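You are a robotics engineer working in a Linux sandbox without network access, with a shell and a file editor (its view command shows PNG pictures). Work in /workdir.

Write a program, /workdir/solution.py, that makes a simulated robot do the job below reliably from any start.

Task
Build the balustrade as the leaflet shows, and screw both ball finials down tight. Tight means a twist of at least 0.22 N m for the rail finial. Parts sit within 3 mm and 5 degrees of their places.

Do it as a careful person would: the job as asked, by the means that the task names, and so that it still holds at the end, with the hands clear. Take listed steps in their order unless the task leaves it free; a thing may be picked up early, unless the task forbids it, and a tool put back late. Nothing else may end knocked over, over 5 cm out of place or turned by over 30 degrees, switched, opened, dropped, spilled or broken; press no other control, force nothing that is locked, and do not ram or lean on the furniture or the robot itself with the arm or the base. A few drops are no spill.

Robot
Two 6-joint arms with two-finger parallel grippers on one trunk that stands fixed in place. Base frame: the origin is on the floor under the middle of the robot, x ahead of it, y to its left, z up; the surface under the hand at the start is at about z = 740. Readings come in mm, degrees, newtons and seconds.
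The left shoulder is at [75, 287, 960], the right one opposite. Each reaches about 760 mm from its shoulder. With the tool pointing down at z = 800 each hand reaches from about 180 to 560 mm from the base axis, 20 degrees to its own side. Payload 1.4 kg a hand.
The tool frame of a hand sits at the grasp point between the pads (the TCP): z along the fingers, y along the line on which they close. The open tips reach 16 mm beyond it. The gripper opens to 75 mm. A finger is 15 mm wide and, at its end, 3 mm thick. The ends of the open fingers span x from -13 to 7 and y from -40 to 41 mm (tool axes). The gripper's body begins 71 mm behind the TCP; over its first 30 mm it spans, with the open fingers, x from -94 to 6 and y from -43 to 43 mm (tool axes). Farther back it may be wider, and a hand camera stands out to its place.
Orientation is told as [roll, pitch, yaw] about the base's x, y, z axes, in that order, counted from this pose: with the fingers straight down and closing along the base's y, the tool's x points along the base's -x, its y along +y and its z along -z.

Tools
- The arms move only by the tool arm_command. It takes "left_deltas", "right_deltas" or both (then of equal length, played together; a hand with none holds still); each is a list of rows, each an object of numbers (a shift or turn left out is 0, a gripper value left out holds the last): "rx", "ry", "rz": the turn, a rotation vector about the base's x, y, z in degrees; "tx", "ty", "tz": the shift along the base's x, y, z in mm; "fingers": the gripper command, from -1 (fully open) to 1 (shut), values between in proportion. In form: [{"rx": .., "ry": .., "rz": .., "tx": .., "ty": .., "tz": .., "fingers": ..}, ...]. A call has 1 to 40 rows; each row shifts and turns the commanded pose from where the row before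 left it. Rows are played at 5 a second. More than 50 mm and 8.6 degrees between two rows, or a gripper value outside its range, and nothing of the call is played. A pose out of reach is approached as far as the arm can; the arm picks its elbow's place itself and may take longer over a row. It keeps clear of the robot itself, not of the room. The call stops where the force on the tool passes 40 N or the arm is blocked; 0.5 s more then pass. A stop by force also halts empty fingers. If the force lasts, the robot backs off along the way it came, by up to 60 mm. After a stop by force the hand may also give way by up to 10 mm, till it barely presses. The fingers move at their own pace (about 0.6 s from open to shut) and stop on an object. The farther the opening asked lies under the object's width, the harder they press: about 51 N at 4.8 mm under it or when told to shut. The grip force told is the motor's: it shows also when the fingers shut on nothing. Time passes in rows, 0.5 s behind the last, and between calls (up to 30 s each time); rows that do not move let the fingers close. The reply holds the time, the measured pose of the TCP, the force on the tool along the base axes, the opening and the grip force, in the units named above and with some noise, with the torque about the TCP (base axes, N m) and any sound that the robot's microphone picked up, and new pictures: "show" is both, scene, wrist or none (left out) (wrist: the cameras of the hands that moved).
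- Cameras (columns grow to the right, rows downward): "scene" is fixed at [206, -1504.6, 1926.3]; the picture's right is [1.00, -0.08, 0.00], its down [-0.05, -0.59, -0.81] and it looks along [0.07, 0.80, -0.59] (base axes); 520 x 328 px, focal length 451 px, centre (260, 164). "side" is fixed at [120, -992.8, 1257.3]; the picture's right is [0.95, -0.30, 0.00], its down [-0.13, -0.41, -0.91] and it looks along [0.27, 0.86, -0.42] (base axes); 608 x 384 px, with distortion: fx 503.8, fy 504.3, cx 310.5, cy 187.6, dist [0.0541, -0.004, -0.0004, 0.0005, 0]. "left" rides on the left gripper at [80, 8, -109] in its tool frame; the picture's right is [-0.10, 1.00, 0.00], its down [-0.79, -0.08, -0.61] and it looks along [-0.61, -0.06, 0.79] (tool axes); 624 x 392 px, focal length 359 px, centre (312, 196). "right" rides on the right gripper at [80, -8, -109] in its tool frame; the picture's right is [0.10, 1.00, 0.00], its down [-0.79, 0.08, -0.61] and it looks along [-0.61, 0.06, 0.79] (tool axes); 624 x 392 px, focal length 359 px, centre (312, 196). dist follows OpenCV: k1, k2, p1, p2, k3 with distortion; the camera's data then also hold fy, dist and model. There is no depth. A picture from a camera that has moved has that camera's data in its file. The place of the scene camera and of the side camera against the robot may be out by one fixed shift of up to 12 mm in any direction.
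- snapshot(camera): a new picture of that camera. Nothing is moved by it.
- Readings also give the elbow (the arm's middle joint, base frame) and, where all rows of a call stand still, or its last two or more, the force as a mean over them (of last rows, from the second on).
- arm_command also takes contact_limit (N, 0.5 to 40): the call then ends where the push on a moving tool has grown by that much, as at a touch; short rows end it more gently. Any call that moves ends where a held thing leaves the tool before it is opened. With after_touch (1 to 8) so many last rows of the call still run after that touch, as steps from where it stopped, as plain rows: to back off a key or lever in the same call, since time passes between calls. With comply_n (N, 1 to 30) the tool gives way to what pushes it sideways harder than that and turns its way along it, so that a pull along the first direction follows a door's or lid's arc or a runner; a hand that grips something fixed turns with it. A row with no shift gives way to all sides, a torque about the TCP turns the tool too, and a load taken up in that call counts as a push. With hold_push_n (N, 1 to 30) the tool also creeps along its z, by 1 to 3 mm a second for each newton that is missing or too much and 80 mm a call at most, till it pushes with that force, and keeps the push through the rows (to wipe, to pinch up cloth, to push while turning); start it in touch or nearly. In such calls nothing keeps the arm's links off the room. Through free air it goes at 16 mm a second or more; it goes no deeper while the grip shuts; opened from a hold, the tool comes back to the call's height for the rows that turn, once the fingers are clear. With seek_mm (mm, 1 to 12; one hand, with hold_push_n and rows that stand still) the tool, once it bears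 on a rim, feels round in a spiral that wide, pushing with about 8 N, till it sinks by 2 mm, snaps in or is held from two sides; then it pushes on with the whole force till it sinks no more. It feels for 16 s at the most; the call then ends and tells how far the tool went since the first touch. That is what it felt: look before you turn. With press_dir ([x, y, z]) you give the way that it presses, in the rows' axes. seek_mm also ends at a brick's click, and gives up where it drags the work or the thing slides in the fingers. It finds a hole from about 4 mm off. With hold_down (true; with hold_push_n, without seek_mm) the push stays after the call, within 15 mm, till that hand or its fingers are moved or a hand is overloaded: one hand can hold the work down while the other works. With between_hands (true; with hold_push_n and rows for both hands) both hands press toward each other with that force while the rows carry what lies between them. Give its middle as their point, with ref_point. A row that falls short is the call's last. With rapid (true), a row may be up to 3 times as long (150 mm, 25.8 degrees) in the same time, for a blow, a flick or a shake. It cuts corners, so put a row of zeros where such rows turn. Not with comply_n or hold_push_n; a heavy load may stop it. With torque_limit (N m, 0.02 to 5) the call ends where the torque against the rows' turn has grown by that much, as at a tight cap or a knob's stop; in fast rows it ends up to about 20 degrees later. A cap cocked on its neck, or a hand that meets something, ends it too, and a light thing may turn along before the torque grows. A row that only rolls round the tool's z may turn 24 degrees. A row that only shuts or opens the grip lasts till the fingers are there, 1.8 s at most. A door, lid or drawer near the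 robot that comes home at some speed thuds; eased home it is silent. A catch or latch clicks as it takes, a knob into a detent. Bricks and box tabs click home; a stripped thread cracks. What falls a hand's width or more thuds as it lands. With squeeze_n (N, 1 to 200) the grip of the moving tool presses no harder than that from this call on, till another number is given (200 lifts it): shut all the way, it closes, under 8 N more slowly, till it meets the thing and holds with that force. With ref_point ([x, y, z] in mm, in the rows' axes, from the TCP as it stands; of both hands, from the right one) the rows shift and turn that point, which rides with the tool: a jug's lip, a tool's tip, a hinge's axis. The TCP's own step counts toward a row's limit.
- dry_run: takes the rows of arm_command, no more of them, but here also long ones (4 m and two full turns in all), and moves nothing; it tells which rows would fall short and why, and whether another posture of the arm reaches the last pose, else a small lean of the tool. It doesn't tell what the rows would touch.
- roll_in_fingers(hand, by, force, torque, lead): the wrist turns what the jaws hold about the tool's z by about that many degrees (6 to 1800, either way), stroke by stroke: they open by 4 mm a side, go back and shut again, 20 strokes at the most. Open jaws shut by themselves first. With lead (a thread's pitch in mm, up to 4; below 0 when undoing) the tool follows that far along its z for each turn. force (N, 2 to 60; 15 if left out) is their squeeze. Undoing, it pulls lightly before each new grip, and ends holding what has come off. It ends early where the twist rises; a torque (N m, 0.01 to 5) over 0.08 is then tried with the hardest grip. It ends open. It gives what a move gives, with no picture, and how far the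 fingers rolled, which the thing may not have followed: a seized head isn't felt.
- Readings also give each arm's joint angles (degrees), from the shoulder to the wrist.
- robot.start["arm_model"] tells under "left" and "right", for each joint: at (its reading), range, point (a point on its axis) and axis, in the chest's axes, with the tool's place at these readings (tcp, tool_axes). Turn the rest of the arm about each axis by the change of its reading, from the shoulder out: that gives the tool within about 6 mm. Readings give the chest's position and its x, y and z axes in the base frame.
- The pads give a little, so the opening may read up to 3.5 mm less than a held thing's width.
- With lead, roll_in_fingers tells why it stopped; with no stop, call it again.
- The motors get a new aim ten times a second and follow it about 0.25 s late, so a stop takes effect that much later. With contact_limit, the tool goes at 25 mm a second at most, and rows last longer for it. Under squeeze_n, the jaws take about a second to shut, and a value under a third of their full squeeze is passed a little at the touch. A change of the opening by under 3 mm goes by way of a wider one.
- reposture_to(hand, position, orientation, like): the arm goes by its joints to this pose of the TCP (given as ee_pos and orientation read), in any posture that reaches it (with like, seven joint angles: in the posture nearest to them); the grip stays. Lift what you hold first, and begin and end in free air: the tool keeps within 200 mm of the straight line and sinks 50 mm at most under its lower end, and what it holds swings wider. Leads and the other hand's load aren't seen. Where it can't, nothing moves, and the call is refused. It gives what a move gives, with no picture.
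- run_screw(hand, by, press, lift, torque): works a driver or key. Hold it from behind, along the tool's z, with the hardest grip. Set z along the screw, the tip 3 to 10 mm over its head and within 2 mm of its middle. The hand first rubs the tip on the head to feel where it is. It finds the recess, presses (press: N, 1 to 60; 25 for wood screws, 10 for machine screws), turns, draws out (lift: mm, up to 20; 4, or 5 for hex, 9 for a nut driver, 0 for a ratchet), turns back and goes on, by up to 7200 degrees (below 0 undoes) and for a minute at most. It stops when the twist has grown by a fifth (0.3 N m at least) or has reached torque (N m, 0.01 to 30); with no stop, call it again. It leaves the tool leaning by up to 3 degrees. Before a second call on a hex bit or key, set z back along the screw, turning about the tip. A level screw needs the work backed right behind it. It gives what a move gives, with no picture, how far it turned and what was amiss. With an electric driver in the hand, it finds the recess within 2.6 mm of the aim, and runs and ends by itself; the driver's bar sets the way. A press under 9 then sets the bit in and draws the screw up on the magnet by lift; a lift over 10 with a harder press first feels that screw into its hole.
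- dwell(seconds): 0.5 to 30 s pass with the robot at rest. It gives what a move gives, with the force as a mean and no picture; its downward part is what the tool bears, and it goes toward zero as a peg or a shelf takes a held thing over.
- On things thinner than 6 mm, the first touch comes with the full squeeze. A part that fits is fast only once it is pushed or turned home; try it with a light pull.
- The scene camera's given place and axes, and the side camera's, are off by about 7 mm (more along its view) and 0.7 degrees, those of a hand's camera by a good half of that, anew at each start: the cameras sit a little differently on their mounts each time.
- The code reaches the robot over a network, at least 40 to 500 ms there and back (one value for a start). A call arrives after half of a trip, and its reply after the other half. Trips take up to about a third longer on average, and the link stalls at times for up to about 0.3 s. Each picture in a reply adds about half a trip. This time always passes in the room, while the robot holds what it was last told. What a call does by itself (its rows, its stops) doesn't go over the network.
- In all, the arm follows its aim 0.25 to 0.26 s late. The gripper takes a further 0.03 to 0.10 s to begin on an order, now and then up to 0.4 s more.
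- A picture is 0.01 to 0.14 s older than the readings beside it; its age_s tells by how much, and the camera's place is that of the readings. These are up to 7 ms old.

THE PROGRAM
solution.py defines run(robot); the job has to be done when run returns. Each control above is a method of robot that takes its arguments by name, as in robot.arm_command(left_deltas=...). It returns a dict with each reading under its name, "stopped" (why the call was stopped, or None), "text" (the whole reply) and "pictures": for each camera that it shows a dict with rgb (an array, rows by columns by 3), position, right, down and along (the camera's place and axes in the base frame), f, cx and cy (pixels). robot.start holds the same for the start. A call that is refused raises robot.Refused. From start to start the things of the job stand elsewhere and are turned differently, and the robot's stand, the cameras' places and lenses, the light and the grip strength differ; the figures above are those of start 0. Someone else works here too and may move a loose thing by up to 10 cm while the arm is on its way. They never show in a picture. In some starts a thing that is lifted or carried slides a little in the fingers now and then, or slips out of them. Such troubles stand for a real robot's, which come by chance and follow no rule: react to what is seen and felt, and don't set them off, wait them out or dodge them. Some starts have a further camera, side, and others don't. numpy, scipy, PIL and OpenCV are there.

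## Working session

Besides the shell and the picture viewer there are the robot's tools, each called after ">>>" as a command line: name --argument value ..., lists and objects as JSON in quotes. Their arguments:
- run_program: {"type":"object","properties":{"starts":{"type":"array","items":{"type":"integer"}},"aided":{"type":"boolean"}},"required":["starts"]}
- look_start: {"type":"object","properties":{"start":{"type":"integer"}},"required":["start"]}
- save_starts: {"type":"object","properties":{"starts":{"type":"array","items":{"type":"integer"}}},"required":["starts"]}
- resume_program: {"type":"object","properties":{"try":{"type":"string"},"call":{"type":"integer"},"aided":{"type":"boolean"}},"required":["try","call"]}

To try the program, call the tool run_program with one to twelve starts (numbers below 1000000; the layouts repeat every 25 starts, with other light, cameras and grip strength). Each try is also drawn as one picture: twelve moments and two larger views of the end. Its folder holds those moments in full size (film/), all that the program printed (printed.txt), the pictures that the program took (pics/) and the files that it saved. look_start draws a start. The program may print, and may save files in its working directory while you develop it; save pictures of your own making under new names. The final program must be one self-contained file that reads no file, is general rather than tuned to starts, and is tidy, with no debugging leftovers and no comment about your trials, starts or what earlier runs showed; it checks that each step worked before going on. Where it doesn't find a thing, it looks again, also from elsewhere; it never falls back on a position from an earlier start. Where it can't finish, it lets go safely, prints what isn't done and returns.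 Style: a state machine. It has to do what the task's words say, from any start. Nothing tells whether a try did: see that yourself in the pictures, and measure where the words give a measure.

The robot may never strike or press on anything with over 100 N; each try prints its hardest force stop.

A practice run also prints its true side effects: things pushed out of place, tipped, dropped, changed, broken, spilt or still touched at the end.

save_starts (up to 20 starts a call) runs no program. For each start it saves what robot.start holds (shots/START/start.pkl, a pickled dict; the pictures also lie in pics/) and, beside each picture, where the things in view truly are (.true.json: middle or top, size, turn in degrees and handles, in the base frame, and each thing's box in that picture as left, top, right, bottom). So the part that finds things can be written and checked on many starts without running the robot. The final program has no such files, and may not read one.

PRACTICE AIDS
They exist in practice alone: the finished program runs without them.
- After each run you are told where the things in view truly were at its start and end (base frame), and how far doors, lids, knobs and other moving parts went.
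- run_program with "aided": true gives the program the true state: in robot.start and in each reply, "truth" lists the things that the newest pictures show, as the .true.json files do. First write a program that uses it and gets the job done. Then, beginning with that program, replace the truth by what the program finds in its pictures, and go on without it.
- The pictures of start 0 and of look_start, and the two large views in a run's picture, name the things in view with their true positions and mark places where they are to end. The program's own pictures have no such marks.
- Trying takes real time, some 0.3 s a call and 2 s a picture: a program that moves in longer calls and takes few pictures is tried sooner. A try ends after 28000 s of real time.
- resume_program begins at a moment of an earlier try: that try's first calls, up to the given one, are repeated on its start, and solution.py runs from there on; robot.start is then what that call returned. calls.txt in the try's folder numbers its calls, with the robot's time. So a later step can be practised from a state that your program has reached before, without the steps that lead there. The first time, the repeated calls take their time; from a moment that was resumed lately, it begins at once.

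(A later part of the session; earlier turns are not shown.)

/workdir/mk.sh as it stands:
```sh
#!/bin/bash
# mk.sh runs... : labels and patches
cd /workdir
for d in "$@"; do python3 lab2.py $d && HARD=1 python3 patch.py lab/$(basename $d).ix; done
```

>>> run_program --starts '[177,179,183,186,188,196,197,175,178,181,182,184]' --aided true

```text
start 177: the program ran to its end; ended at 1727 s after 607 calls; force stops 0; side effects: none; picture: runs/021_start177/film.png
truly, at the start (base frame, mm): balustrade base middle [515.0, -37.0, 844.0], turned -91.0 degrees; post foot cover middle [586.0, 258.0, 749.0], turned -110.0 degrees; post foot cover middle [386.0, 70.0, 749.0], turned -48.0 degrees; plain baluster middle [498.0, 355.0, 837.0], turned -88.0 degrees; plain baluster middle [500.0, 295.0, 837.0], turned -88.0 degrees; plain baluster middle [501.0, 235.0, 837.0], turned -88.0 degrees; baluster sleeve middle [578.0, 327.0, 763.0], turned 3.0 degrees; baluster cup middle [410.0, 273.0, 770.0], turned -93.0 degrees; baluster sleeve middle [315.0, 194.0, 778.0], turned 123.0 degrees; baluster bead middle [378.0, -191.0, 756.0], turned 163.0 degrees; baluster bead middle [578.0, -364.0, 756.0], turned -78.0 degrees; slim urn middle [371.0, -274.0, 786.0], turned 13.0 degrees; top rail middle [303.0, -28.0, 771.0], turned -89.0 degrees; finial collar middle [369.0, -50.0, 746.0], turned -81.0 degrees; finial collar middle [381.0, -134.0, 746.0], turned -89.0 degrees; rail finial middle [301.0, -364.0, 778.0], turned 162.0 degrees
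truly, at the end (base frame, mm): balustrade base middle [497.0, -35.0, 844.0], turned -98.0 degrees; post foot cover middle [515.0, 88.0, 789.0], turned -64.0 degrees; post foot cover middle [480.0, -159.0, 789.0], turned -87.0 degrees; plain baluster middle [506.0, 24.0, 837.0], turned -88.0 degrees; plain baluster middle [498.0, -35.0, 837.0], turned -115.0 degrees; plain baluster middle [489.0, -95.0, 837.0], turned -137.0 degrees; baluster sleeve middle [488.0, -94.0, 803.0], turned 25.0 degrees; baluster cup middle [497.0, -36.0, 795.0], turned -180.0 degrees; baluster sleeve middle [506.0, 24.0, 803.0], turned 12.0 degrees; baluster bead middle [506.0, 24.0, 842.0], turned 137.0 degrees; baluster bead middle [489.0, -94.0, 842.0], turned -33.0 degrees; slim urn middle [497.0, -35.0, 841.0], turned 47.0 degrees; top rail middle [497.0, -35.0, 919.0], turned -98.0 degrees; finial collar middle [514.0, 88.0, 934.0], turned -71.0 degrees; finial collar middle [479.0, -159.0, 934.0], turned -91.0 degrees; rail finial middle [515.0, 88.0, 963.0], turned 180.0 degrees
filled 18 troubles 0 cpu 36

start 179: the program ran to its end; ended at 1882 s after 659 calls; force stops 0; side effects: none; picture: runs/021_start179/film.png
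truly, at the start (base frame, mm): balustrade base middle [558.0, 55.0, 844.0], turned 13.0 degrees; post foot cover middle [324.0, 437.0, 764.0], turned -100.0 degrees; post foot cover middle [310.0, 285.0, 764.0], turned 99.0 degrees; plain baluster middle [519.0, 406.0, 837.0], turned -91.0 degrees; plain baluster middle [517.0, 346.0, 837.0], turned -91.0 degrees; plain baluster middle [516.0, 286.0, 837.0], turned -91.0 degrees; baluster sleeve middle [596.0, 429.0, 763.0], turned -174.0 degrees; baluster cup middle [440.0, 308.0, 770.0], turned -147.0 degrees; baluster sleeve middle [556.0, 501.0, 763.0], turned 173.0 degrees; baluster bead middle [278.0, -431.0, 756.0], turned 102.0 degrees; baluster bead middle [394.0, -391.0, 756.0], turned -12.0 degrees; slim urn middle [434.0, -92.0, 771.0], turned -133.0 degrees; top rail middle [326.0, 50.0, 771.0], turned -83.0 degrees; finial collar middle [288.0, -185.0, 761.0], turned -90.0 degrees; finial collar middle [288.0, -255.0, 761.0], turned -90.0 degrees; rail finial middle [510.0, -361.0, 778.0], turned -46.0 degrees
truly, at the end (base frame, mm): balustrade base middle [501.0, 100.0, 844.0], turned 39.0 degrees; post foot cover middle [404.0, 22.0, 789.0], turned -133.0 degrees; post foot cover middle [597.0, 179.0, 789.0], turned 43.0 degrees; plain baluster middle [547.0, 138.0, 837.0], turned -87.0 degrees; plain baluster middle [501.0, 100.0, 837.0], turned -112.0 degrees; plain baluster middle [454.0, 63.0, 837.0], turned -173.0 degrees; baluster sleeve middle [548.0, 138.0, 803.0], turned 179.0 degrees; baluster cup middle [500.0, 100.0, 795.0], turned -82.0 degrees; baluster sleeve middle [454.0, 63.0, 803.0], turned 92.0 degrees; baluster bead middle [548.0, 138.0, 842.0], turned 104.0 degrees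; baluster bead middle [455.0, 63.0, 842.0], turned 111.0 degrees; slim urn middle [500.0, 100.0, 841.0], turned -127.0 degrees; top rail middle [500.0, 100.0, 919.0], turned -141.0 degrees; finial collar middle [597.0, 179.0, 934.0], turned 27.0 degrees; finial collar middle [404.0, 22.0, 934.0], turned 45.0 degrees; rail finial middle [404.0, 21.0, 963.0], turned -3.0 degrees
filled 18 troubles 2 cpu 33

start 183: the program ran to its end; ended at 650 s after 296 calls; force stops 0; side effects: none; picture: runs/021_start183/film.png
truly, at the start (base frame, mm): balustrade base middle [665.0, 35.0, 844.0], turned -25.0 degrees; post foot cover middle [675.0, 257.0, 757.0], turned 104.0 degrees; post foot cover middle [382.0, 481.0, 749.0], turned -136.0 degrees; plain baluster middle [626.0, 371.0, 837.0], turned -95.0 degrees; plain baluster middle [620.0, 311.0, 837.0], turned -95.0 degrees; plain baluster middle [614.0, 251.0, 837.0], turned -95.0 degrees; baluster sleeve middle [520.0, 234.0, 778.0], turned 59.0 degrees; baluster cup middle [442.0, 386.0, 770.0], turned -149.0 degrees; baluster sleeve middle [349.0, -14.0, 763.0], turned 160.0 degrees; baluster bead middle [487.0, -160.0, 756.0], turned 15.0 degrees; baluster bead middle [556.0, -373.0, 771.0], turned -49.0 degrees; slim urn middle [452.0, -467.0, 771.0], turned -7.0 degrees; top rail middle [422.0, -11.0, 771.0], turned -89.0 degrees; finial collar middle [390.0, -452.0, 746.0], turned -13.0 degrees; finial collar middle [390.0, -295.0, 761.0], turned -90.0 degrees; rail finial middle [364.0, -390.0, 778.0], turned -84.0 degrees
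truly, at the end (base frame, mm): balustrade base middle [527.0, 13.0, 844.0], turned -67.0 degrees; post foot cover middle [673.0, 258.0, 749.0], turned 96.0 degrees; post foot cover middle [575.0, -103.0, 789.0], turned -175.0 degrees; plain baluster middle [633.0, 389.0, 837.0], turned -101.0 degrees; plain baluster middle [627.0, 335.0, 837.0], turned -114.0 degrees; plain baluster middle [614.0, 272.0, 837.0], turned -97.0 degrees; baluster sleeve middle [514.0, 264.0, 778.0], turned 53.0 degrees; baluster cup middle [452.0, 422.0, 770.0], turned -155.0 degrees; baluster sleeve middle [349.0, -14.0, 763.0], turned 160.0 degrees; baluster bead middle [487.0, -160.0, 756.0], turned 15.0 degrees; baluster bead middle [556.0, -373.0, 771.0], turned -49.0 degrees; slim urn middle [452.0, -467.0, 771.0], turned -7.0 degrees; top rail middle [408.0, -12.0, 771.0], turned -82.0 degrees; finial collar middle [390.0, -452.0, 746.0], turned -13.0 degrees; finial collar middle [390.0, -295.0, 761.0], turned -90.0 degrees; rail finial middle [364.0, -390.0, 778.0], turned -84.0 degrees
filled 1 troubles 22 cpu 46

start 186: the program ran to its end; ended at 1916 s after 736 calls; force stops 0; side effects: bal finial1 on the floor; picture: runs/021_start186/film.png
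truly, at the start (base frame, mm): balustrade base middle [527.0, -23.0, 844.0], turned 14.0 degrees; post foot cover middle [372.0, 309.0, 764.0], turned -153.0 degrees; post foot cover middle [236.0, 52.0, 749.0], turned -1.0 degrees; plain baluster middle [507.0, 321.0, 837.0], turned -90.0 degrees; plain baluster middle [507.0, 261.0, 837.0], turned -90.0 degrees; plain baluster middle [508.0, 201.0, 837.0], turned -90.0 degrees; baluster sleeve middle [542.0, 410.0, 763.0], turned -117.0 degrees; baluster cup middle [414.0, 182.0, 770.0], turned -25.0 degrees; baluster sleeve middle [400.0, 373.0, 778.0], turned -112.0 degrees; baluster bead middle [506.0, -453.0, 771.0], turned -54.0 degrees; baluster bead middle [381.0, -206.0, 756.0], turned 89.0 degrees; slim urn middle [294.0, -360.0, 786.0], turned -94.0 degrees; top rail middle [310.0, -40.0, 771.0], turned -90.0 degrees; finial collar middle [290.0, -275.0, 761.0], turned -90.0 degrees; finial collar middle [406.0, -504.0, 746.0], turned -167.0 degrees; rail finial middle [368.0, -303.0, 778.0], turned 138.0 degrees
truly, at the end (base frame, mm): balustrade base middle [499.0, 33.0, 844.0], turned 38.0 degrees; post foot cover middle [597.0, 111.0, 789.0], turned -138.0 degrees; post foot cover middle [401.0, -45.0, 789.0], turned -96.0 degrees; plain baluster middle [452.0, -4.0, 837.0], turned -160.0 degrees; plain baluster middle [499.0, 33.0, 837.0], turned -139.0 degrees; plain baluster middle [547.0, 70.0, 837.0], turned -116.0 degrees; baluster sleeve middle [452.0, -4.0, 803.0], turned -138.0 degrees; baluster cup middle [499.0, 33.0, 795.0], turned -10.0 degrees; baluster sleeve middle [546.0, 70.0, 803.0], turned -133.0 degrees; baluster bead middle [452.0, -4.0, 842.0], turned -4.0 degrees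; baluster bead middle [546.0, 70.0, 842.0], turned 176.0 degrees; slim urn middle [499.0, 33.0, 841.0], turned -103.0 degrees; top rail middle [499.0, 33.0, 919.0], turned -142.0 degrees; finial collar middle [597.0, 110.0, 934.0], turned 24.0 degrees; finial collar middle [400.0, -45.0, 934.0], turned -129.0 degrees; rail finial middle [597.0, 110.0, 963.0], turned -134.0 degrees
filled 16 troubles 3 cpu 87

start 188: the program ran to its end; ended at 1673 s after 621 calls; force stops 0; side effects: none; picture: runs/021_start188/film.png
truly, at the start (base frame, mm): balustrade base middle [450.0, -40.0, 844.0], turned -90.0 degrees; post foot cover middle [366.0, 382.0, 764.0], turned -166.0 degrees; post foot cover middle [210.0, 387.0, 761.0], turned 75.0 degrees; plain baluster middle [451.0, 337.0, 837.0], turned -87.0 degrees; plain baluster middle [454.0, 277.0, 837.0], turned -87.0 degrees; plain baluster middle [457.0, 217.0, 837.0], turned -87.0 degrees; baluster sleeve middle [495.0, 179.0, 778.0], turned 13.0 degrees; baluster cup middle [542.0, 252.0, 755.0], turned 25.0 degrees; baluster sleeve middle [331.0, 210.0, 778.0], turned -134.0 degrees; baluster bead middle [287.0, -505.0, 756.0], turned -13.0 degrees; baluster bead middle [214.0, -170.0, 756.0], turned 50.0 degrees; slim urn middle [533.0, -316.0, 762.0], turned 75.0 degrees; top rail middle [273.0, -11.0, 761.0], turned -122.0 degrees; finial collar middle [240.0, -275.0, 761.0], turned -90.0 degrees; finial collar middle [240.0, -345.0, 761.0], turned -90.0 degrees; rail finial middle [446.0, -237.0, 778.0], turned 69.0 degrees
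truly, at the end (base frame, mm): balustrade base middle [448.0, -40.0, 844.0], turned -90.0 degrees; post foot cover middle [448.0, 85.0, 789.0], turned -124.0 degrees; post foot cover middle [447.0, -164.0, 789.0], turned 144.0 degrees; plain baluster middle [448.0, 20.0, 837.0], turned -142.0 degrees; plain baluster middle [448.0, -39.0, 837.0], turned -142.0 degrees; plain baluster middle [448.0, -99.0, 837.0], turned -56.0 degrees; baluster sleeve middle [448.0, 21.0, 803.0], turned 28.0 degrees; baluster cup middle [447.0, -39.0, 795.0], turned 18.0 degrees; baluster sleeve middle [448.0, -100.0, 803.0], turned 136.0 degrees; baluster bead middle [447.0, -99.0, 842.0], turned 101.0 degrees; baluster bead middle [449.0, 21.0, 842.0], turned 152.0 degrees; slim urn middle [447.0, -39.0, 841.0], turned 77.0 degrees; top rail middle [448.0, -40.0, 919.0], turned -91.0 degrees; finial collar middle [447.0, -165.0, 934.0], turned 179.0 degrees; finial collar middle [449.0, 85.0, 934.0], turned 71.0 degrees; rail finial middle [449.0, 85.0, 963.0], turned 54.0 degrees
filled 18 troubles 1 cpu 46

start 196: the program ran to its end; ended at 1840 s after 726 calls; force stops 0; side effects: none; picture: runs/021_start196/film.png
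truly, at the start (base frame, mm): balustrade base middle [702.0, 96.0, 844.0], turned 168.0 degrees; post foot cover middle [507.0, 317.0, 764.0], turned 74.0 degrees; post foot cover middle [627.0, 449.0, 749.0], turned -130.0 degrees; plain baluster middle [560.0, 475.0, 837.0], turned -90.0 degrees; plain baluster middle [560.0, 415.0, 837.0], turned -90.0 degrees; plain baluster middle [560.0, 355.0, 837.0], turned -90.0 degrees; baluster sleeve middle [259.0, 426.0, 751.0], turned 89.0 degrees; baluster cup middle [468.0, 581.0, 755.0], turned 156.0 degrees; baluster sleeve middle [406.0, 363.0, 778.0], turned -142.0 degrees; baluster bead middle [594.0, -257.0, 756.0], turned 119.0 degrees; baluster bead middle [279.0, -99.0, 771.0], turned -45.0 degrees; slim urn middle [316.0, -305.0, 786.0], turned 52.0 degrees; top rail middle [360.0, 114.0, 771.0], turned -90.0 degrees; finial collar middle [296.0, 137.0, 746.0], turned -156.0 degrees; finial collar middle [416.0, -366.0, 746.0], turned 13.0 degrees; rail finial middle [434.0, 31.0, 763.0], turned 125.0 degrees
truly, at the end (base frame, mm): balustrade base middle [507.0, 118.0, 844.0], turned 116.0 degrees; post foot cover middle [562.0, 6.0, 789.0], turned -168.0 degrees; post foot cover middle [452.0, 230.0, 789.0], turned -32.0 degrees; plain baluster middle [481.0, 172.0, 837.0], turned -121.0 degrees; plain baluster middle [507.0, 118.0, 837.0], turned -120.0 degrees; plain baluster middle [534.0, 64.0, 837.0], turned -131.0 degrees; baluster sleeve middle [533.0, 64.0, 803.0], turned 61.0 degrees; baluster cup middle [507.0, 118.0, 795.0], turned -111.0 degrees; baluster sleeve middle [480.0, 172.0, 803.0], turned -27.0 degrees; baluster bead middle [533.0, 65.0, 842.0], turned 151.0 degrees; baluster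 bead middle [481.0, 172.0, 842.0], turned 59.0 degrees; slim urn middle [507.0, 119.0, 841.0], turned 12.0 degrees; top rail middle [507.0, 119.0, 919.0], turned -64.0 degrees; finial collar middle [453.0, 231.0, 934.0], turned 164.0 degrees; finial collar middle [563.0, 6.0, 934.0], turned -3.0 degrees; rail finial middle [562.0, 6.0, 963.0], turned 177.0 degrees
filled 18 troubles 1 cpu 47

start 197: the program ran to its end; ended at 1704 s after 654 calls; force stops 0; side effects: none; picture: runs/021_start197/film.png
truly, at the start (base frame, mm): balustrade base middle [464.0, 19.0, 844.0], turned -92.0 degrees; post foot cover middle [324.0, 418.0, 764.0], turned 11.0 degrees; post foot cover middle [239.0, 323.0, 764.0], turned -91.0 degrees; plain baluster middle [460.0, 375.0, 837.0], turned -90.0 degrees; plain baluster middle [460.0, 315.0, 837.0], turned -90.0 degrees; plain baluster middle [460.0, 255.0, 837.0], turned -90.0 degrees; baluster sleeve middle [253.0, 170.0, 751.0], turned -180.0 degrees; baluster cup middle [182.0, 232.0, 762.0], turned -80.0 degrees; baluster sleeve middle [185.0, 458.0, 763.0], turned 30.0 degrees; baluster bead middle [362.0, -437.0, 756.0], turned -82.0 degrees; baluster bead middle [431.0, -202.0, 771.0], turned 48.0 degrees; slim urn middle [258.0, -465.0, 771.0], turned 121.0 degrees; top rail middle [329.0, 31.0, 749.0], turned -94.0 degrees; finial collar middle [194.0, -60.0, 746.0], turned 167.0 degrees; finial collar middle [240.0, -295.0, 761.0], turned -90.0 degrees; rail finial middle [325.0, -355.0, 778.0], turned -97.0 degrees
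truly, at the end (base frame, mm): balustrade base middle [465.0, 18.0, 844.0], turned -91.0 degrees; post foot cover middle [468.0, 143.0, 789.0], turned 64.0 degrees; post foot cover middle [462.0, -106.0, 789.0], turned 142.0 degrees; plain baluster middle [464.0, -42.0, 837.0], turned -156.0 degrees; plain baluster middle [465.0, 18.0, 837.0], turned -95.0 degrees; plain baluster middle [467.0, 78.0, 837.0], turned -119.0 degrees; baluster sleeve middle [466.0, 78.0, 803.0], turned 38.0 degrees; baluster cup middle [465.0, 19.0, 795.0], turned 130.0 degrees; baluster sleeve middle [463.0, -42.0, 803.0], turned -145.0 degrees; baluster bead middle [467.0, 79.0, 842.0], turned 65.0 degrees; baluster bead middle [463.0, -41.0, 842.0], turned 76.0 degrees; slim urn middle [465.0, 19.0, 841.0], turned 100.0 degrees; top rail middle [466.0, 19.0, 919.0], turned -91.0 degrees; finial collar middle [468.0, 144.0, 934.0], turned -104.0 degrees; finial collar middle [462.0, -106.0, 934.0], turned 179.0 degrees; rail finial middle [468.0, 143.0, 963.0], turned -14.0 degrees
filled 18 troubles 1 cpu 47

start 175: the program ran to its end; ended at 2358 s after 952 calls; force stops 0; side effects: none; picture: runs/021_start175/film.png
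truly, at the start (base frame, mm): balustrade base middle [389.0, -48.0, 844.0], turned 93.0 degrees; post foot cover middle [319.0, 243.0, 764.0], turned 120.0 degrees; post foot cover middle [211.0, 284.0, 764.0], turned 46.0 degrees; plain baluster middle [454.0, 360.0, 837.0], turned -85.0 degrees; plain baluster middle [459.0, 300.0, 837.0], turned -85.0 degrees; plain baluster middle [464.0, 241.0, 837.0], turned -85.0 degrees; baluster sleeve middle [558.0, 90.0, 763.0], turned -71.0 degrees; baluster cup middle [313.0, 430.0, 755.0], turned -69.0 degrees; baluster sleeve middle [184.0, -18.0, 763.0], turned -103.0 degrees; baluster bead middle [522.0, -15.0, 756.0], turned -40.0 degrees; baluster bead middle [493.0, -277.0, 771.0], turned 75.0 degrees; slim urn middle [482.0, -354.0, 786.0], turned 59.0 degrees; top rail middle [258.0, -14.0, 771.0], turned -84.0 degrees; finial collar middle [240.0, -275.0, 761.0], turned -90.0 degrees; finial collar middle [240.0, -345.0, 761.0], turned -90.0 degrees; rail finial middle [367.0, -490.0, 763.0], turned -150.0 degrees
truly, at the end (base frame, mm): balustrade base middle [389.0, -49.0, 844.0], turned 93.0 degrees; post foot cover middle [396.0, -173.0, 789.0], turned 129.0 degrees; post foot cover middle [383.0, 76.0, 789.0], turned 129.0 degrees; plain baluster middle [392.0, -108.0, 837.0], turned -64.0 degrees; plain baluster middle [389.0, -49.0, 837.0], turned -139.0 degrees; plain baluster middle [386.0, 11.0, 837.0], turned -115.0 degrees; baluster sleeve middle [385.0, 11.0, 803.0], turned -15.0 degrees; baluster cup middle [390.0, -49.0, 795.0], turned 157.0 degrees; baluster sleeve middle [392.0, -109.0, 803.0], turned 41.0 degrees; baluster bead middle [392.0, -108.0, 842.0], turned 5.0 degrees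; baluster bead middle [385.0, 11.0, 842.0], turned 84.0 degrees; slim urn middle [390.0, -49.0, 841.0], turned -158.0 degrees; top rail middle [389.0, -48.0, 919.0], turned -87.0 degrees; finial collar middle [395.0, -173.0, 934.0], turned -165.0 degrees; finial collar middle [383.0, 77.0, 934.0], turned -76.0 degrees; rail finial middle [395.0, -173.0, 963.0], turned 23.0 degrees
filled 18 troubles 9 cpu 95

start 178: the program ran to its end; ended at 2582 s after 1006 calls; force stops 0; side effects: none; picture: runs/021_start178/film.png
truly, at the start (base frame, mm): balustrade base middle [450.0, 10.0, 844.0], turned -90.0 degrees; post foot cover middle [268.0, 270.0, 764.0], turned -66.0 degrees; post foot cover middle [253.0, 496.0, 749.0], turned 52.0 degrees; plain baluster middle [430.0, 404.0, 837.0], turned -90.0 degrees; plain baluster middle [430.0, 344.0, 837.0], turned -90.0 degrees; plain baluster middle [430.0, 284.0, 837.0], turned -90.0 degrees; baluster sleeve middle [551.0, 262.0, 763.0], turned -18.0 degrees; baluster cup middle [347.0, -1.0, 755.0], turned -25.0 degrees; baluster sleeve middle [333.0, 171.0, 763.0], turned -128.0 degrees; baluster bead middle [200.0, -363.0, 771.0], turned 126.0 degrees; baluster bead middle [291.0, -325.0, 771.0], turned 71.0 degrees; slim urn middle [557.0, 7.0, 771.0], turned -77.0 degrees; top rail middle [253.0, 9.0, 771.0], turned -87.0 degrees; finial collar middle [226.0, -220.0, 761.0], turned -91.0 degrees; finial collar middle [263.0, -445.0, 746.0], turned -15.0 degrees; rail finial middle [373.0, -431.0, 763.0], turned -32.0 degrees
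truly, at the end (base frame, mm): balustrade base middle [451.0, 9.0, 844.0], turned -90.0 degrees; post foot cover middle [451.0, -116.0, 789.0], turned -107.0 degrees; post foot cover middle [450.0, 135.0, 789.0], turned -147.0 degrees; plain baluster middle [529.0, 51.0, 770.0], turned 40.0 degrees; plain baluster middle [451.0, 9.0, 837.0], turned -107.0 degrees; plain baluster middle [452.0, -51.0, 837.0], turned -59.0 degrees; baluster sleeve middle [450.0, 69.0, 803.0], turned -35.0 degrees; baluster cup middle [451.0, 10.0, 795.0], turned -7.0 degrees; baluster sleeve middle [452.0, -51.0, 803.0], turned 28.0 degrees; baluster bead middle [452.0, 70.0, 842.0], turned 15.0 degrees; baluster bead middle [452.0, -51.0, 842.0], turned 52.0 degrees; slim urn middle [452.0, 9.0, 841.0], turned 2.0 degrees; top rail middle [451.0, 10.0, 919.0], turned -90.0 degrees; finial collar middle [451.0, 135.0, 934.0], turned -130.0 degrees; finial collar middle [451.0, -115.0, 934.0], turned -104.0 degrees; rail finial middle [452.0, -116.0, 963.0], turned 111.0 degrees
filled 18 troubles 14 cpu 97

start 181: the program ran to its end; ended at 640 s after 261 calls; force stops 0; side effects: none; picture: runs/021_start181/film.png
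truly, at the start (base frame, mm): balustrade base middle [480.0, -13.0, 844.0], turned 16.0 degrees; post foot cover middle [480.0, 194.0, 764.0], turned 93.0 degrees; post foot cover middle [369.0, 441.0, 757.0], turned -18.0 degrees; plain baluster middle [468.0, 365.0, 837.0], turned -89.0 degrees; plain baluster middle [468.0, 305.0, 837.0], turned -89.0 degrees; plain baluster middle [469.0, 245.0, 837.0], turned -89.0 degrees; baluster sleeve middle [269.0, 291.0, 778.0], turned 9.0 degrees; baluster cup middle [229.0, 367.0, 770.0], turned -19.0 degrees; baluster sleeve middle [283.0, 454.0, 763.0], turned 179.0 degrees; baluster bead middle [228.0, -401.0, 771.0], turned 2.0 degrees; baluster bead middle [481.0, -248.0, 771.0], turned -94.0 degrees; slim urn middle [434.0, -344.0, 786.0], turned -47.0 degrees; top rail middle [253.0, 9.0, 771.0], turned -92.0 degrees; finial collar middle [265.0, -226.0, 761.0], turned -93.0 degrees; finial collar middle [261.0, -296.0, 761.0], turned -93.0 degrees; rail finial middle [213.0, -185.0, 763.0], turned -150.0 degrees
truly, at the end (base frame, mm): balustrade base middle [467.0, 12.0, 844.0], turned 28.0 degrees; post foot cover middle [576.0, 71.0, 789.0], turned 73.0 degrees; post foot cover middle [356.0, -47.0, 789.0], turned 96.0 degrees; plain baluster middle [520.0, 41.0, 837.0], turned -96.0 degrees; plain baluster middle [467.0, 12.0, 837.0], turned -108.0 degrees; plain baluster middle [479.0, 84.0, 774.0], turned 151.0 degrees; baluster sleeve middle [271.0, 292.0, 778.0], turned 10.0 degrees; baluster cup middle [229.0, 368.0, 770.0], turned -18.0 degrees; baluster sleeve middle [283.0, 454.0, 763.0], turned 179.0 degrees; baluster bead middle [228.0, -401.0, 771.0], turned 2.0 degrees; baluster bead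 middle [481.0, -248.0, 771.0], turned -94.0 degrees; slim urn middle [434.0, -344.0, 786.0], turned -47.0 degrees; top rail middle [253.0, 9.0, 771.0], turned -92.0 degrees; finial collar middle [265.0, -226.0, 761.0], turned -93.0 degrees; finial collar middle [261.0, -296.0, 761.0], turned -93.0 degrees; rail finial middle [213.0, -185.0, 763.0], turned -150.0 degrees
filled 4 troubles 10 cpu 75

start 182: the program ran to its end; ended at 1336 s after 605 calls; force stops 0; side effects: none; picture: runs/021_start182/film.png
truly, at the start (base frame, mm): balustrade base middle [500.0, 60.0, 844.0], turned -90.0 degrees; post foot cover middle [371.0, 531.0, 749.0], turned -112.0 degrees; post foot cover middle [373.0, 308.0, 764.0], turned -3.0 degrees; plain baluster middle [510.0, 425.0, 837.0], turned -90.0 degrees; plain baluster middle [510.0, 365.0, 837.0], turned -90.0 degrees; plain baluster middle [510.0, 305.0, 837.0], turned -90.0 degrees; baluster sleeve middle [405.0, 124.0, 763.0], turned 174.0 degrees; baluster cup middle [394.0, 207.0, 755.0], turned 18.0 degrees; baluster sleeve middle [380.0, 47.0, 763.0], turned -93.0 degrees; baluster bead middle [363.0, -174.0, 771.0], turned -98.0 degrees; baluster bead middle [480.0, -150.0, 771.0], turned -157.0 degrees; slim urn middle [515.0, -343.0, 786.0], turned 26.0 degrees; top rail middle [311.0, 77.0, 771.0], turned -89.0 degrees; finial collar middle [350.0, -405.0, 746.0], turned 36.0 degrees; finial collar middle [290.0, -245.0, 761.0], turned -90.0 degrees; rail finial middle [238.0, -322.0, 763.0], turned -173.0 degrees
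truly, at the end (base frame, mm): balustrade base middle [500.0, 60.0, 844.0], turned -90.0 degrees; post foot cover middle [501.0, -64.0, 789.0], turned 131.0 degrees; post foot cover middle [500.0, 185.0, 789.0], turned -20.0 degrees; plain baluster middle [500.0, 60.0, 837.0], turned -80.0 degrees; plain baluster middle [501.0, 0.0, 837.0], turned -84.0 degrees; plain baluster middle [500.0, 120.0, 837.0], turned -121.0 degrees; baluster sleeve middle [501.0, 120.0, 803.0], turned 144.0 degrees; baluster cup middle [500.0, 60.0, 795.0], turned 161.0 degrees; baluster sleeve middle [500.0, 0.0, 803.0], turned -87.0 degrees; baluster bead middle [500.0, 121.0, 842.0], turned -56.0 degrees; baluster bead middle [500.0, 0.0, 842.0], turned 150.0 degrees; slim urn middle [499.0, 60.0, 841.0], turned 150.0 degrees; top rail middle [500.0, 60.0, 919.0], turned 90.0 degrees; finial collar middle [350.0, -405.0, 746.0], turned 36.0 degrees; finial collar middle [463.0, -12.0, 758.0], turned -88.0 degrees; rail finial middle [237.0, -322.0, 763.0], turned -172.0 degrees
filled 12 troubles 15 cpu 76

start 184: the program ran to its end; ended at 2036 s after 869 calls; force stops 0; side effects: none; picture: runs/021_start184/film.png
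truly, at the start (base frame, mm): balustrade base middle [562.0, -104.0, 844.0], turned 2.0 degrees; post foot cover middle [407.0, 365.0, 749.0], turned 174.0 degrees; post foot cover middle [212.0, 68.0, 749.0], turned 177.0 degrees; plain baluster middle [460.0, 275.0, 837.0], turned -90.0 degrees; plain baluster middle [460.0, 215.0, 837.0], turned -90.0 degrees; plain baluster middle [460.0, 155.0, 837.0], turned -90.0 degrees; baluster sleeve middle [527.0, 347.0, 763.0], turned 91.0 degrees; baluster cup middle [516.0, 154.0, 763.0], turned -142.0 degrees; baluster sleeve middle [193.0, 359.0, 763.0], turned 54.0 degrees; baluster bead middle [284.0, -530.0, 756.0], turned -167.0 degrees; baluster bead middle [307.0, -384.0, 771.0], turned 0.0 degrees; slim urn middle [446.0, -344.0, 786.0], turned -111.0 degrees; top rail middle [277.0, -119.0, 761.0], turned -60.0 degrees; finial collar middle [240.0, -325.0, 761.0], turned -90.0 degrees; finial collar middle [240.0, -395.0, 761.0], turned -90.0 degrees; rail finial middle [508.0, -181.0, 757.0], turned 13.0 degrees
truly, at the end (base frame, mm): balustrade base middle [480.0, -106.0, 844.0], turned 0.0 degrees; post foot cover middle [355.0, -105.0, 789.0], turned 138.0 degrees; post foot cover middle [605.0, -106.0, 789.0], turned 101.0 degrees; plain baluster middle [540.0, -106.0, 837.0], turned -78.0 degrees; plain baluster middle [480.0, -106.0, 837.0], turned -54.0 degrees; plain baluster middle [420.0, -106.0, 837.0], turned -102.0 degrees; baluster sleeve middle [540.0, -105.0, 803.0], turned 18.0 degrees; baluster cup middle [481.0, -106.0, 795.0], turned 108.0 degrees; baluster sleeve middle [420.0, -105.0, 803.0], turned 134.0 degrees; baluster bead middle [541.0, -105.0, 842.0], turned -168.0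 degrees; baluster bead middle [420.0, -106.0, 842.0], turned -13.0 degrees; slim urn middle [481.0, -106.0, 841.0], turned -58.0 degrees; top rail middle [480.0, -106.0, 919.0], turned 0.0 degrees; finial collar middle [354.0, -105.0, 934.0], turned -60.0 degrees; finial collar middle [606.0, -105.0, 934.0], turned -105.0 degrees; rail finial middle [674.0, -88.0, 758.0], turned 108.0 degrees
filled 16 troubles 20 cpu 93
```

```bash
cd /workdir; (nohup ./mk.sh runs/021_start* > mk.log 2>&1 &); for s in 179 186 188 196 197; do echo == $s; grep -n "Trouble" runs/021_start$s/dev.txt | cut -c1-330; done; echo; tail -22 runs/021_start186/dev.txt | cut -c1-260; echo; cut -c1-150 runs/021_start183/dev.txt | head -16
```

```text
== 179
44:1097/408 PICK finial L55 [ 366. -319.  778.] t0  Trouble: the fingers do not get round the finial.
52:1831/638 TIGHTEN |0.05 230 -67  |0.03 230 161  |0.04 229 22  |0.05 229 -110  |0.13 228 111  |0.07 228 -25  |0.08 227 -160  |0.09 227 67  |0.03 226 -69  |0.06 226 153  |0.04 225 17  |0.07 225 -122  |0.05 224 100  |0.04 224 -33  |0.10 224 -169  |0.07 223 57  |-0.45 223 9 S:stopped in row 9 (left hand):  |0.80 223 -3  look 227.2
== 186
2:176/68 PICK sleeve L-45 [399. 397. 761.] t0 REST Trouble: the sleeve has been moved.
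41:1056/417 FIT x125 drop6 load [ 3.6  0.1 11.8] e [-1.6  0.5  0.6] seen [0] entry true [ 4.2 -0.1] z219 t0 WIGGLE 2 8.6 WIGGLE 3.5 9.2 WIGGLE 5 9.2 Trouble: the collar does not go in.
52:1538/596 FIT x-125 drop0 Trouble: the right arm was held up: stopped in row 9 (right hand): the held thing left the tool; the commanded pose is now the measured one.
== 188
29:676/266 PICK urn R35 [ 399. -382.  768.] t72 REST Trouble: the urn has been moved.
== 196
3:184/74 PLACE_BASE tow right -1 [-127.  127.] [702.7  97.2 -11.9] -> [562.9 190.6 -28.5] F [-6.  6.] [-11.  16.   2.] F [-6.  5.] [ 7. -1.  3.] F [-7.  4.] [ 5. -2.  2.] F [-7.  4.] [ 4. -3.  3.] F [-8.  5.] [ 4. -3.  1.] F [-8.  5.] [ 5. -5.  1.] F [-8.  6.] [ 10. -11.   1.] F [-9.  7.] [  9. -11.   1.] Trouble: the right arm 
== 197
54:1358/542 TIGHTEN look None  Trouble: the finial is not on its stud.

1819/693 SEARCH
1822/695 SEARCH
1826/697 SEARCH
1830/699 SEARCH
1836/701 SEARCH
1839/703 SEARCH
1843/705 SEARCH
1847/707 SEARCH
1852/709 SEARCH
1852/709 SEARCH
1861/712 SEARCH
1865/714 SEARCH
1869/716 SEARCH
1873/718 SEARCH
1878/720 SEARCH
1882/722 SEARCH
1886/724 SEARCH
1893/726 SEARCH
1899/728 SEARCH
1904/730 SEARCH
1907/732 SEARCH
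1916/736 FINISH Not done: step 8, the finial is not in place.

144/57 PLACE_BASE tow right -1 [-26.  15.] [665.7  34.4 -24.6] -> [639.1  48.2 -25.2] F [-9.  5.] [-1.  3.  1.] F [-9.  5.] [-0.  2.  1.] now [642.7  
180/76 PLACE_BASE tow right -1 [-64.  64.] [643.   45.9 -24.5] -> [573.2  97.7 -30.6] F [-7.  7.] [-14.  18.   2.] F [-6.  5.] [2. 3. 2.] F [-6.  4.] 
235/100 PLACE_BASE tow left 1 [ -90. -156.] [561.2 110.2 -32.6] -> [534.    4.5 -70.1] F [-3. -5.] [ 4.  3. -1.] F [-3. -5.] [ 2. -1. -1.] F [-3. -5.]
252/109 PICK rod L60 [621. 311. 834.] t0 REST Trouble: the left arm was held up: stopped in row 10 (left hand): the arm was blocked (hand on something
282/122 PICK cover L50 [388. 521. 749.] t0 REST Trouble: the fingers do not get round the cover.
311/133 PICK rod L60 [622. 311. 834.] t0 REST Trouble: the fingers do not get round the rod.
342/149 PICK cover L50 [387. 521. 749.] t0 REST Trouble: the fingers do not get round the cover.
374/161 PICK rod L60 [622. 311. 834.] t0 REST Trouble: the fingers do not get round the rod.
404/177 PICK cover L50 [388. 522. 749.] t0 REST e [-0.4  2.6  0. ] gap 48.2
421/184 SET_DOWN load [ 2.5 -0.1 10.5] e [-0.5 -0.7 -0.7] seen [0] rel 
449/194 PICK cover R55 [ 381. -220.  764.] t0  e [-0.1  0.5 -0. ] gap 48.0
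472/206 FIT x125 drop15 load [ 1.6  0.1 10.6] e [-1.  -0.7  0.4] seen [0] entry true [1.7 1.6] z183 t0 rel true [ 0.5 -1.1] z59 t1
475/208 CHECK look 48.9 true [ 0.5 -1.1] z49 t0 Step 2: the cover is in place.
506/219 PICK rod L55 [623. 311. 834.] t0 REST Trouble: the fingers have not closed on the rod.
536/234 PICK rod L55 [623. 311. 834.] t0 REST Trouble: the fingers have not closed on the rod.
564/247 PICK rod L55 [623. 311. 834.] t0 REST Trouble: the fingers do not get round the rod.
```

```bash
cd /workdir && for s in 175 178 181 182 184; do echo == $s; grep -A3 "DROP\|Trouble" runs/021_start$s/dev.txt | grep -v "SEARCH$\|^--\|CHECK look" | sed 's/Trouble: dropped.//; s/the commanded pose.*//; s/  */ /g; s/load.*seen//' | cut -c1-150; done
```

```text
== 175
129/55 FIT x-125 drop30 DROP cover [224. 289. 821.] 
139/61 CHOOSE true [217. 285. 764.] t0
153/68 PICK cover L-30 [218. 286. 764.] t0 e [0.6 1.1 0. ] gap 48.4
193/84 FIT x-125 drop30  [0] entry true [-0.2 -0.4] z183 t0 rel true [ 0.8 -0.5] z80 t0
592/243 FIT x60 drop45 DROP sleeve [ 389. -101. 986.] 
634/263 CHOOSE true [318. -93. 752.] t90
651/266 PICK sleeve L-50 [313. -96. 767.] t87 REST Trouble: the sleeve has been moved.
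658/269 CHOOSE true [318. -93. 752.] t90
679/277 PICK sleeve L-65 [317. -93. 751.] t86 REST e [-1.7 -0.7 -0.7] gap 21.8
695/283 SET_DOWN  [0] Trouble: the left arm was held up: stopped in row 9 (left hand): the held thing left the tool; 
729/301 CHOOSE true [592. 297. 751.] t90
742/308 PICK sleeve L-55 [593. 299. 751.] t87 REST e [ 2.8 3. -2.9] gap 21.6
756/314 SET_DOWN  [0] rel 
851/355 FIT x0 drop0 DROP urn [ 479. -212. 932.] 
1237/524 FIT x-60 drop30 DROP bead [ 451. -104. 942.] 
1272/542 CHOOSE true [ 527. -118. 756.] t180
1290/550 PICK bead R15 [ 527. -119. 758.] t0 e [0.3 0.7 0.4] gap 38.1
1306/559 FIT x-60 drop30  [0] entry true [-1.1 0.2] z197 t180 rel true [-0.1 -0.9] z130 t179
1489/634 FIT x-125 drop0 DROP collar [ 469. -107. 1001.] 
1498/640 CHOOSE true [ 475. -106. 746.] t0
1510/646 PICK collar R40 [ 475. -105. 746.] t0 e [ 0.3 0.1 -0.1] gap 33.4
1525/654 FIT x-125 drop0  [0] entry true [-0.2 -0.4] z218 t0 rel true [-0.1 0.6] z194 t0
1891/780 FIT x125 drop0 DROP finial [ 435. -337. 918.] 
1928/800 CHOOSE true [ 311. -331. 772.] t77
1948/809 PICK finial R40 [ 312. -332. 773.] t50 REST e [-0. 0. 0.] gap 34.3
1999/832 PICK finial R50 [524. -55. 766.] t44 REST Trouble: the finial has been moved.
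2006/836 CHOOSE true [529. -45. 757.] t77
2035/845 PICK finial L-10 [529. -47. 759.] t60 REST e [ 2.8 -3.4 2.2] gap 33.7
2050/852 SET_DOWN  [0] rel 
== 178
208/83 FIT x125 drop30 DROP cover [405. 331. 982.] 
220/89 CHOOSE true [359. 318. 764.] t0
234/95 PICK cover L55 [360. 319. 763.] t0 e [ 0.5 -0.1 -0. ] gap 48.1
260/108 FIT x125 drop15  [0] entry true [ 0. -0.] z183 t0 rel true [0. 1.] z64 t1
291/122 FIT x0 drop0 DROP rod [502. 136. 965.] 
303/128 CHOOSE true [436. 343. 837.] t5
316/134 PICK rod L45 [443. 342. 837.] t0 e [ 7.1 -0.6 -0.2] gap 10.8
351/147 FIT x0 drop0  [-1, 0] entry true [ 2. -0.] z126 t1 rel true [-0. -1.] z97 t1
372/157 PICK rod L60 [491. 141. 829.] t16 Trouble: the fingers have not closed on the rod.
387/164 CHOOSE true [492. 135. 829.] t17
404/170 PICK rod L60 [487. 138. 828.] t13 Trouble: the fingers have not closed on the rod.
419/177 CHOOSE true [492. 135. 829.] t17
448/185 PICK rod R65 [482. 134. 827.] t9 Trouble: the fingers have not closed on the rod.
470/194 CHOOSE true [430. 284. 837.] t0
487/201 PICK rod L50 [430. 284. 837.] t0 e [ 0.1 -0.2 0.1] gap 10.7
519/213 FIT x-60 drop0  [-1, 0] entry rel true [0. 0.] z97 t0
542/222 PICK rod L55 [482. 134. 827.] t9 Trouble: the fingers have not closed on the rod.
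557/229 CHOOSE true [491. 135. 829.] t17
573/235 PICK rod L55 [481. 131. 827.] t9 Trouble: the fingers have not closed on the rod.
598/248 CHOOSE true [458. 55. 786.] t90
616/255 PICK rod L45 [453. 42. 757.] t70 e [ -0.8 -29.2 -30.9] gap 9.2
624/259 FIT x60 drop0 DROP rod [ 496. 66. 1011.] 
642/267 CHOOSE true [580. 119. 751.] t94
659/274 PICK rod L-60 [582. 119. 761.] t92 e [ 1.7 -0.4 10.4] gap 10.4
719/294 FIT x60 drop0  [-1, 'no'] entry WIGGLE 2 17.8 WIGGLE 3.5 16.9 WIGGLE 5 16.8 rel true [ 4. -10.] z120 t165
806/335 FIT x-60 drop0 DROP sleeve [357. 177. 882.] 
858/354 CHOOSE true [399. 182. 752.] t90
875/362 PICK sleeve L-85 [400. 181. 752.] t99 REST e [-0.1 0.9 0.1] gap 21.4
887/368 SET_DOWN  [0] rel 
1206/508 FIT x60 drop0 DROP bead [ 499. -39. 1014.] 
1240/526 CHOOSE true [536. 6. 760.] t134
1269/535 PICK bead L80 [537. 6. 759.] t44 REST e [-0.4 -0.8 -0.2] gap 38.0
1284/541 SET_DOWN  [0] rel 
1465/621 FIT x0 drop0 DROP rail [347. 57. 960.] 
1616/679 FIT x-125 drop0 DROP collar [ 452. -215. 978.] 
1647/697 CHOOSE true [ 403. -256. 761.] t180
1665/705 PICK collar R-35 [ 403. -258. 764.] t0 e [ 1.3 -0.3 0.2] gap 33.5
1693/716 FIT x-125 drop0  [0] entry true [-1. 1.] z220 t179 WIGGLE 2 6.4 rel true [0. 0.] z194 t179
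1736/733 FIT x125 drop0 DROP collar [ 311. -104. 967.] 
1759/741 CHOOSE true [ 303. -111. 746.] t0
1788/750 PICK collar L20 [ 304. -111. 746.] t0 e [-0.3 -0.7 -0. ] gap 33.5
1807/759 FIT x125 drop0  [0] entry true [ 2. -1.] z219 t0 rel true [ 1. -0.] z194 t0
2142/867 FIT x125 drop0 DROP finial [ 544. -192. 944.] 
2153/873 CHOOSE true [ 452. -116. 963.] t0
2168/880 PICK finial R70 [ 574. -152. 758.] t46 REST e [nan nan nan] gap 34.0
2203/892 SET_DOWN  [0] rel 
== 181
297/118 FIT x-125 drop15 DROP cover [372. 58. 959.] 
306/124 CHOOSE true [354. 53. 749.] t0
327/131 PICK cover L-35 [354. 51. 748.] t0 e [-1.2 -0.1 -0.1] gap 48.0
351/143 FIT x-125 drop30  [0] entry true [ 0.2 -0.5] z181 t0 rel true [-0.7 0. ] z73 t1
506/209 FIT x-60 drop0 DROP rod [445. 104. 953.] 
543/229 CHOOSE Trouble: there is no way to take the rod to its seat.
553/232 CHOOSE Trouble: there is no way to take the rod to its seat.
563/235 CHOOSE Trouble: there is no way to take the rod to its seat.
573/238 CHOOSE Trouble: there is no way to take the rod to its seat.
586/243 CHOOSE Trouble: there is no way to take the rod to its seat.
596/246 CHOOSE Trouble: there is no way to take the rod to its seat.
607/249 CHOOSE Trouble: there is no way to take the rod to its seat.
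617/252 CHOOSE Trouble: there is no way to take the rod to its seat.
639/261 FINISH Not done: step 3, the rod is not in place. Not done: step 4, the cup is not in place. Not done: step 4, the sleeve is not in place. Not
== 182
124/55 FIT x-125 drop30 DROP cover [414. 503. 869.] 
133/61 CHOOSE true [373. 308. 764.] t0
145/67 PICK cover L55 [373. 308. 764.] t0 e [-0.4 -0.8 0.1] gap 48.4
167/79 FIT x-125 drop15  [0] entry true [-1. 1.] z183 t1 rel true [ 0. -1.] z61 t1
202/96 FIT x125 drop45 DROP cover [483. 532. 882.] 
212/102 CHOOSE true [504. 543. 749.] t0
231/111 PICK cover L50 [504. 544. 748.] t0 e [-0.6 0.9 0. ] gap 48.2
258/123 FIT x125 drop60  [0] entry true [ 0. -0.] z183 t1 rel true [-1. -1.] z108 t1
467/210 FIT x0 drop60 DROP cup [421. 143. 891.] 
513/232 CHOOSE true [382. 215. 758.] t100
716/329 FIT x0 drop0 DROP urn [ 574. -106. 964.] 
748/347 CHOOSE true [ 582. -242. 762.] t76
764/354 PICK urn R-65 [ 585. -242. 758.] t82 REST Trouble: the fingers do not get round the urn.
796/371 CHOOSE true [ 590. -243. 761.] t76
809/378 PICK urn R65 [ 586. -241. 756.] t84 REST e [-0.1 3.2 -4.4] gap 43.7
821/384 SET_DOWN  [0] rel 
909/423 FIT x-60 drop15 DROP bead [444. -35. 940.] 
926/430 CHOOSE true [353. -95. 756.] t0
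950/439 PICK bead L20 [353. -95. 756.] t0 e [ 0.1 -0.4 0.4] gap 38.1
973/451 FIT x-60 drop15  [0] entry true [0. 0.] z196 t0 rel true [-2. -1.] z116 t0
1152/523 FIT x-125 drop0 DROP collar [ 478. -3. 1007.] 
1199/545 CHOOSE true [463. -12. 758.] t90
1225/553 PICK collar R-45 [462. -10. 760.] t91 REST Trouble: the fingers do not get round the collar.
1245/565 CHOOSE true [ 237. -322. 763.] t0
1269/572 PICK finial L50 [389. -15. 763.] t0 REST e [nan nan nan] gap 34.2
1282/579 SET_DOWN  [0] rel 
1286/581 CHOOSE Trouble: there is no way to take the collar to its seat.
1292/584 CHOOSE Trouble: there is no way to take the collar to its seat.
1297/587 CHOOSE Trouble: there is no way to take the collar to its seat.
1303/590 CHOOSE Trouble: there is no way to take the collar to its seat.
1309/593 CHOOSE Trouble: there is no way to take the collar to its seat.
1314/596 CHOOSE Trouble: there is no way to take the collar to its seat.
1320/599 CHOOSE Trouble: there is no way to take the collar to its seat.
1336/605 FINISH Not done: step 7, the collar is not in place. Not done: step 7, the collar is not in place. Not done: step 8, the finial is not in pla
== 184
593/224 SET_DOWN DROP sleeve [249. 298. 819.] 
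626/242 CHOOSE true [286. 300. 767.] t90
643/250 PICK sleeve L65 [288. 305. 761.] t80 REST e [ 0.8 1.2 -2.1] gap 21.6
656/256 SET_DOWN  [0] rel 
891/355 FIT x-60 drop0 DROP sleeve [454. -11. 991.] 
935/373 CHOOSE true [496. -9. 752.] t90
948/380 PICK sleeve R-45 [498. -8. 748.] t93 REST e [ 1.7 0.9 -2.4] gap 21.4
965/387 SET_DOWN  [0] rel 
1139/465 FIT x0 drop30 DROP urn [ 464. -326. 855.] 
1149/471 CHOOSE true [ 463. -324. 786.] t0
1161/477 PICK urn R25 [ 463. -324. 788.] t0 e [0.9 0.7 0. ] gap 43.8
1183/488 FIT x0 drop30  [0] entry true [ 2. -1.] z213 t0 rel true [-1. -2.] z131 t0
1210/503 FIT x-60 drop6 DROP bead [ 310. -384. 828.] 
1220/509 CHOOSE true [ 310. -383. 771.] t0
1231/515 PICK bead R20 [ 310. -383. 772.] t0 e [-1.2 -0.3 0.6] gap 37.4
1253/526 FIT x-60 drop15  [0] entry true [1. 0.] z199 t1 rel true [-1. 0.] z116 t1
1286/542 FIT x0 drop0 DROP rail [ 282. -112. 911.] 
1327/558 CHOOSE true [ 272. -111. 761.] t0
1345/565 PICK rail R20 [ 272. -112. 762.] t0 e [ 0.5 -0.7 0.2] gap 35.8
1387/580 FIT x0 drop0  [-1, 0] entry true [3. 0.] z222 t1 rel true [0. 0.] z180 t0
1419/596 FIT x125 drop0 DROP collar [ 379. -314. 876.] 
1428/602 CHOOSE true [ 378. -316. 761.] t0
1446/609 PICK collar R50 [ 378. -317. 761.] t0 e [ 0.2 -1. -0.1] gap 33.3
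1460/616 FIT x125 drop0  [0] entry true [1. 0.] z220 t0 rel true [1. 0.] z194 t0
1486/631 FIT x-125 drop0 DROP collar [ 252. -324. 829.] 
1496/637 CHOOSE true [ 248. -322. 761.] t0
1510/644 PICK collar R5 [ 248. -323. 761.] t0 e [ 0.5 0.5 -0. ] gap 33.3
1526/652 FIT x-125 drop0  [0] entry true [1. 1.] z217 t0 rel true [-1. 0.] z194 t1
1583/679 SET_DOWN DROP finial [ 630. -169. 1017.] 
1624/699 CHOOSE true [674. -88. 758.] t92
1636/705 PICK finial R55 [ 456. -457. 778.] t0 e [nan nan nan] gap 34.1
1960/832 CHOOSE Trouble: there is no way to take the finial to its seat.
1965/835 CHOOSE Trouble: there is no way to take the finial to its seat.
1971/838 CHOOSE Trouble: there is no way to take the finial to its seat.
1976/841 CHOOSE Trouble: there is no way to take the finial to its seat.
1982/844 CHOOSE Trouble: there is no way to take the finial to its seat.
1987/847 CHOOSE Trouble: there is no way to take the finial to its seat.
1993/850 CHOOSE Trouble: there is no way to take the finial to its seat.
1998/853 CHOOSE Trouble: there is no way to take the finial to its seat.
2004/856 CHOOSE Trouble: there is no way to take the finial to its seat.
2009/859 CHOOSE Trouble: there is no way to take the finial to its seat.
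2014/862 CHOOSE Trouble: there is no way to take the finial to its seat.
2020/865 CHOOSE Trouble: there is no way to take the finial to its seat.
2035/869 FINISH Not done: step 8, the finial is not in place.
```

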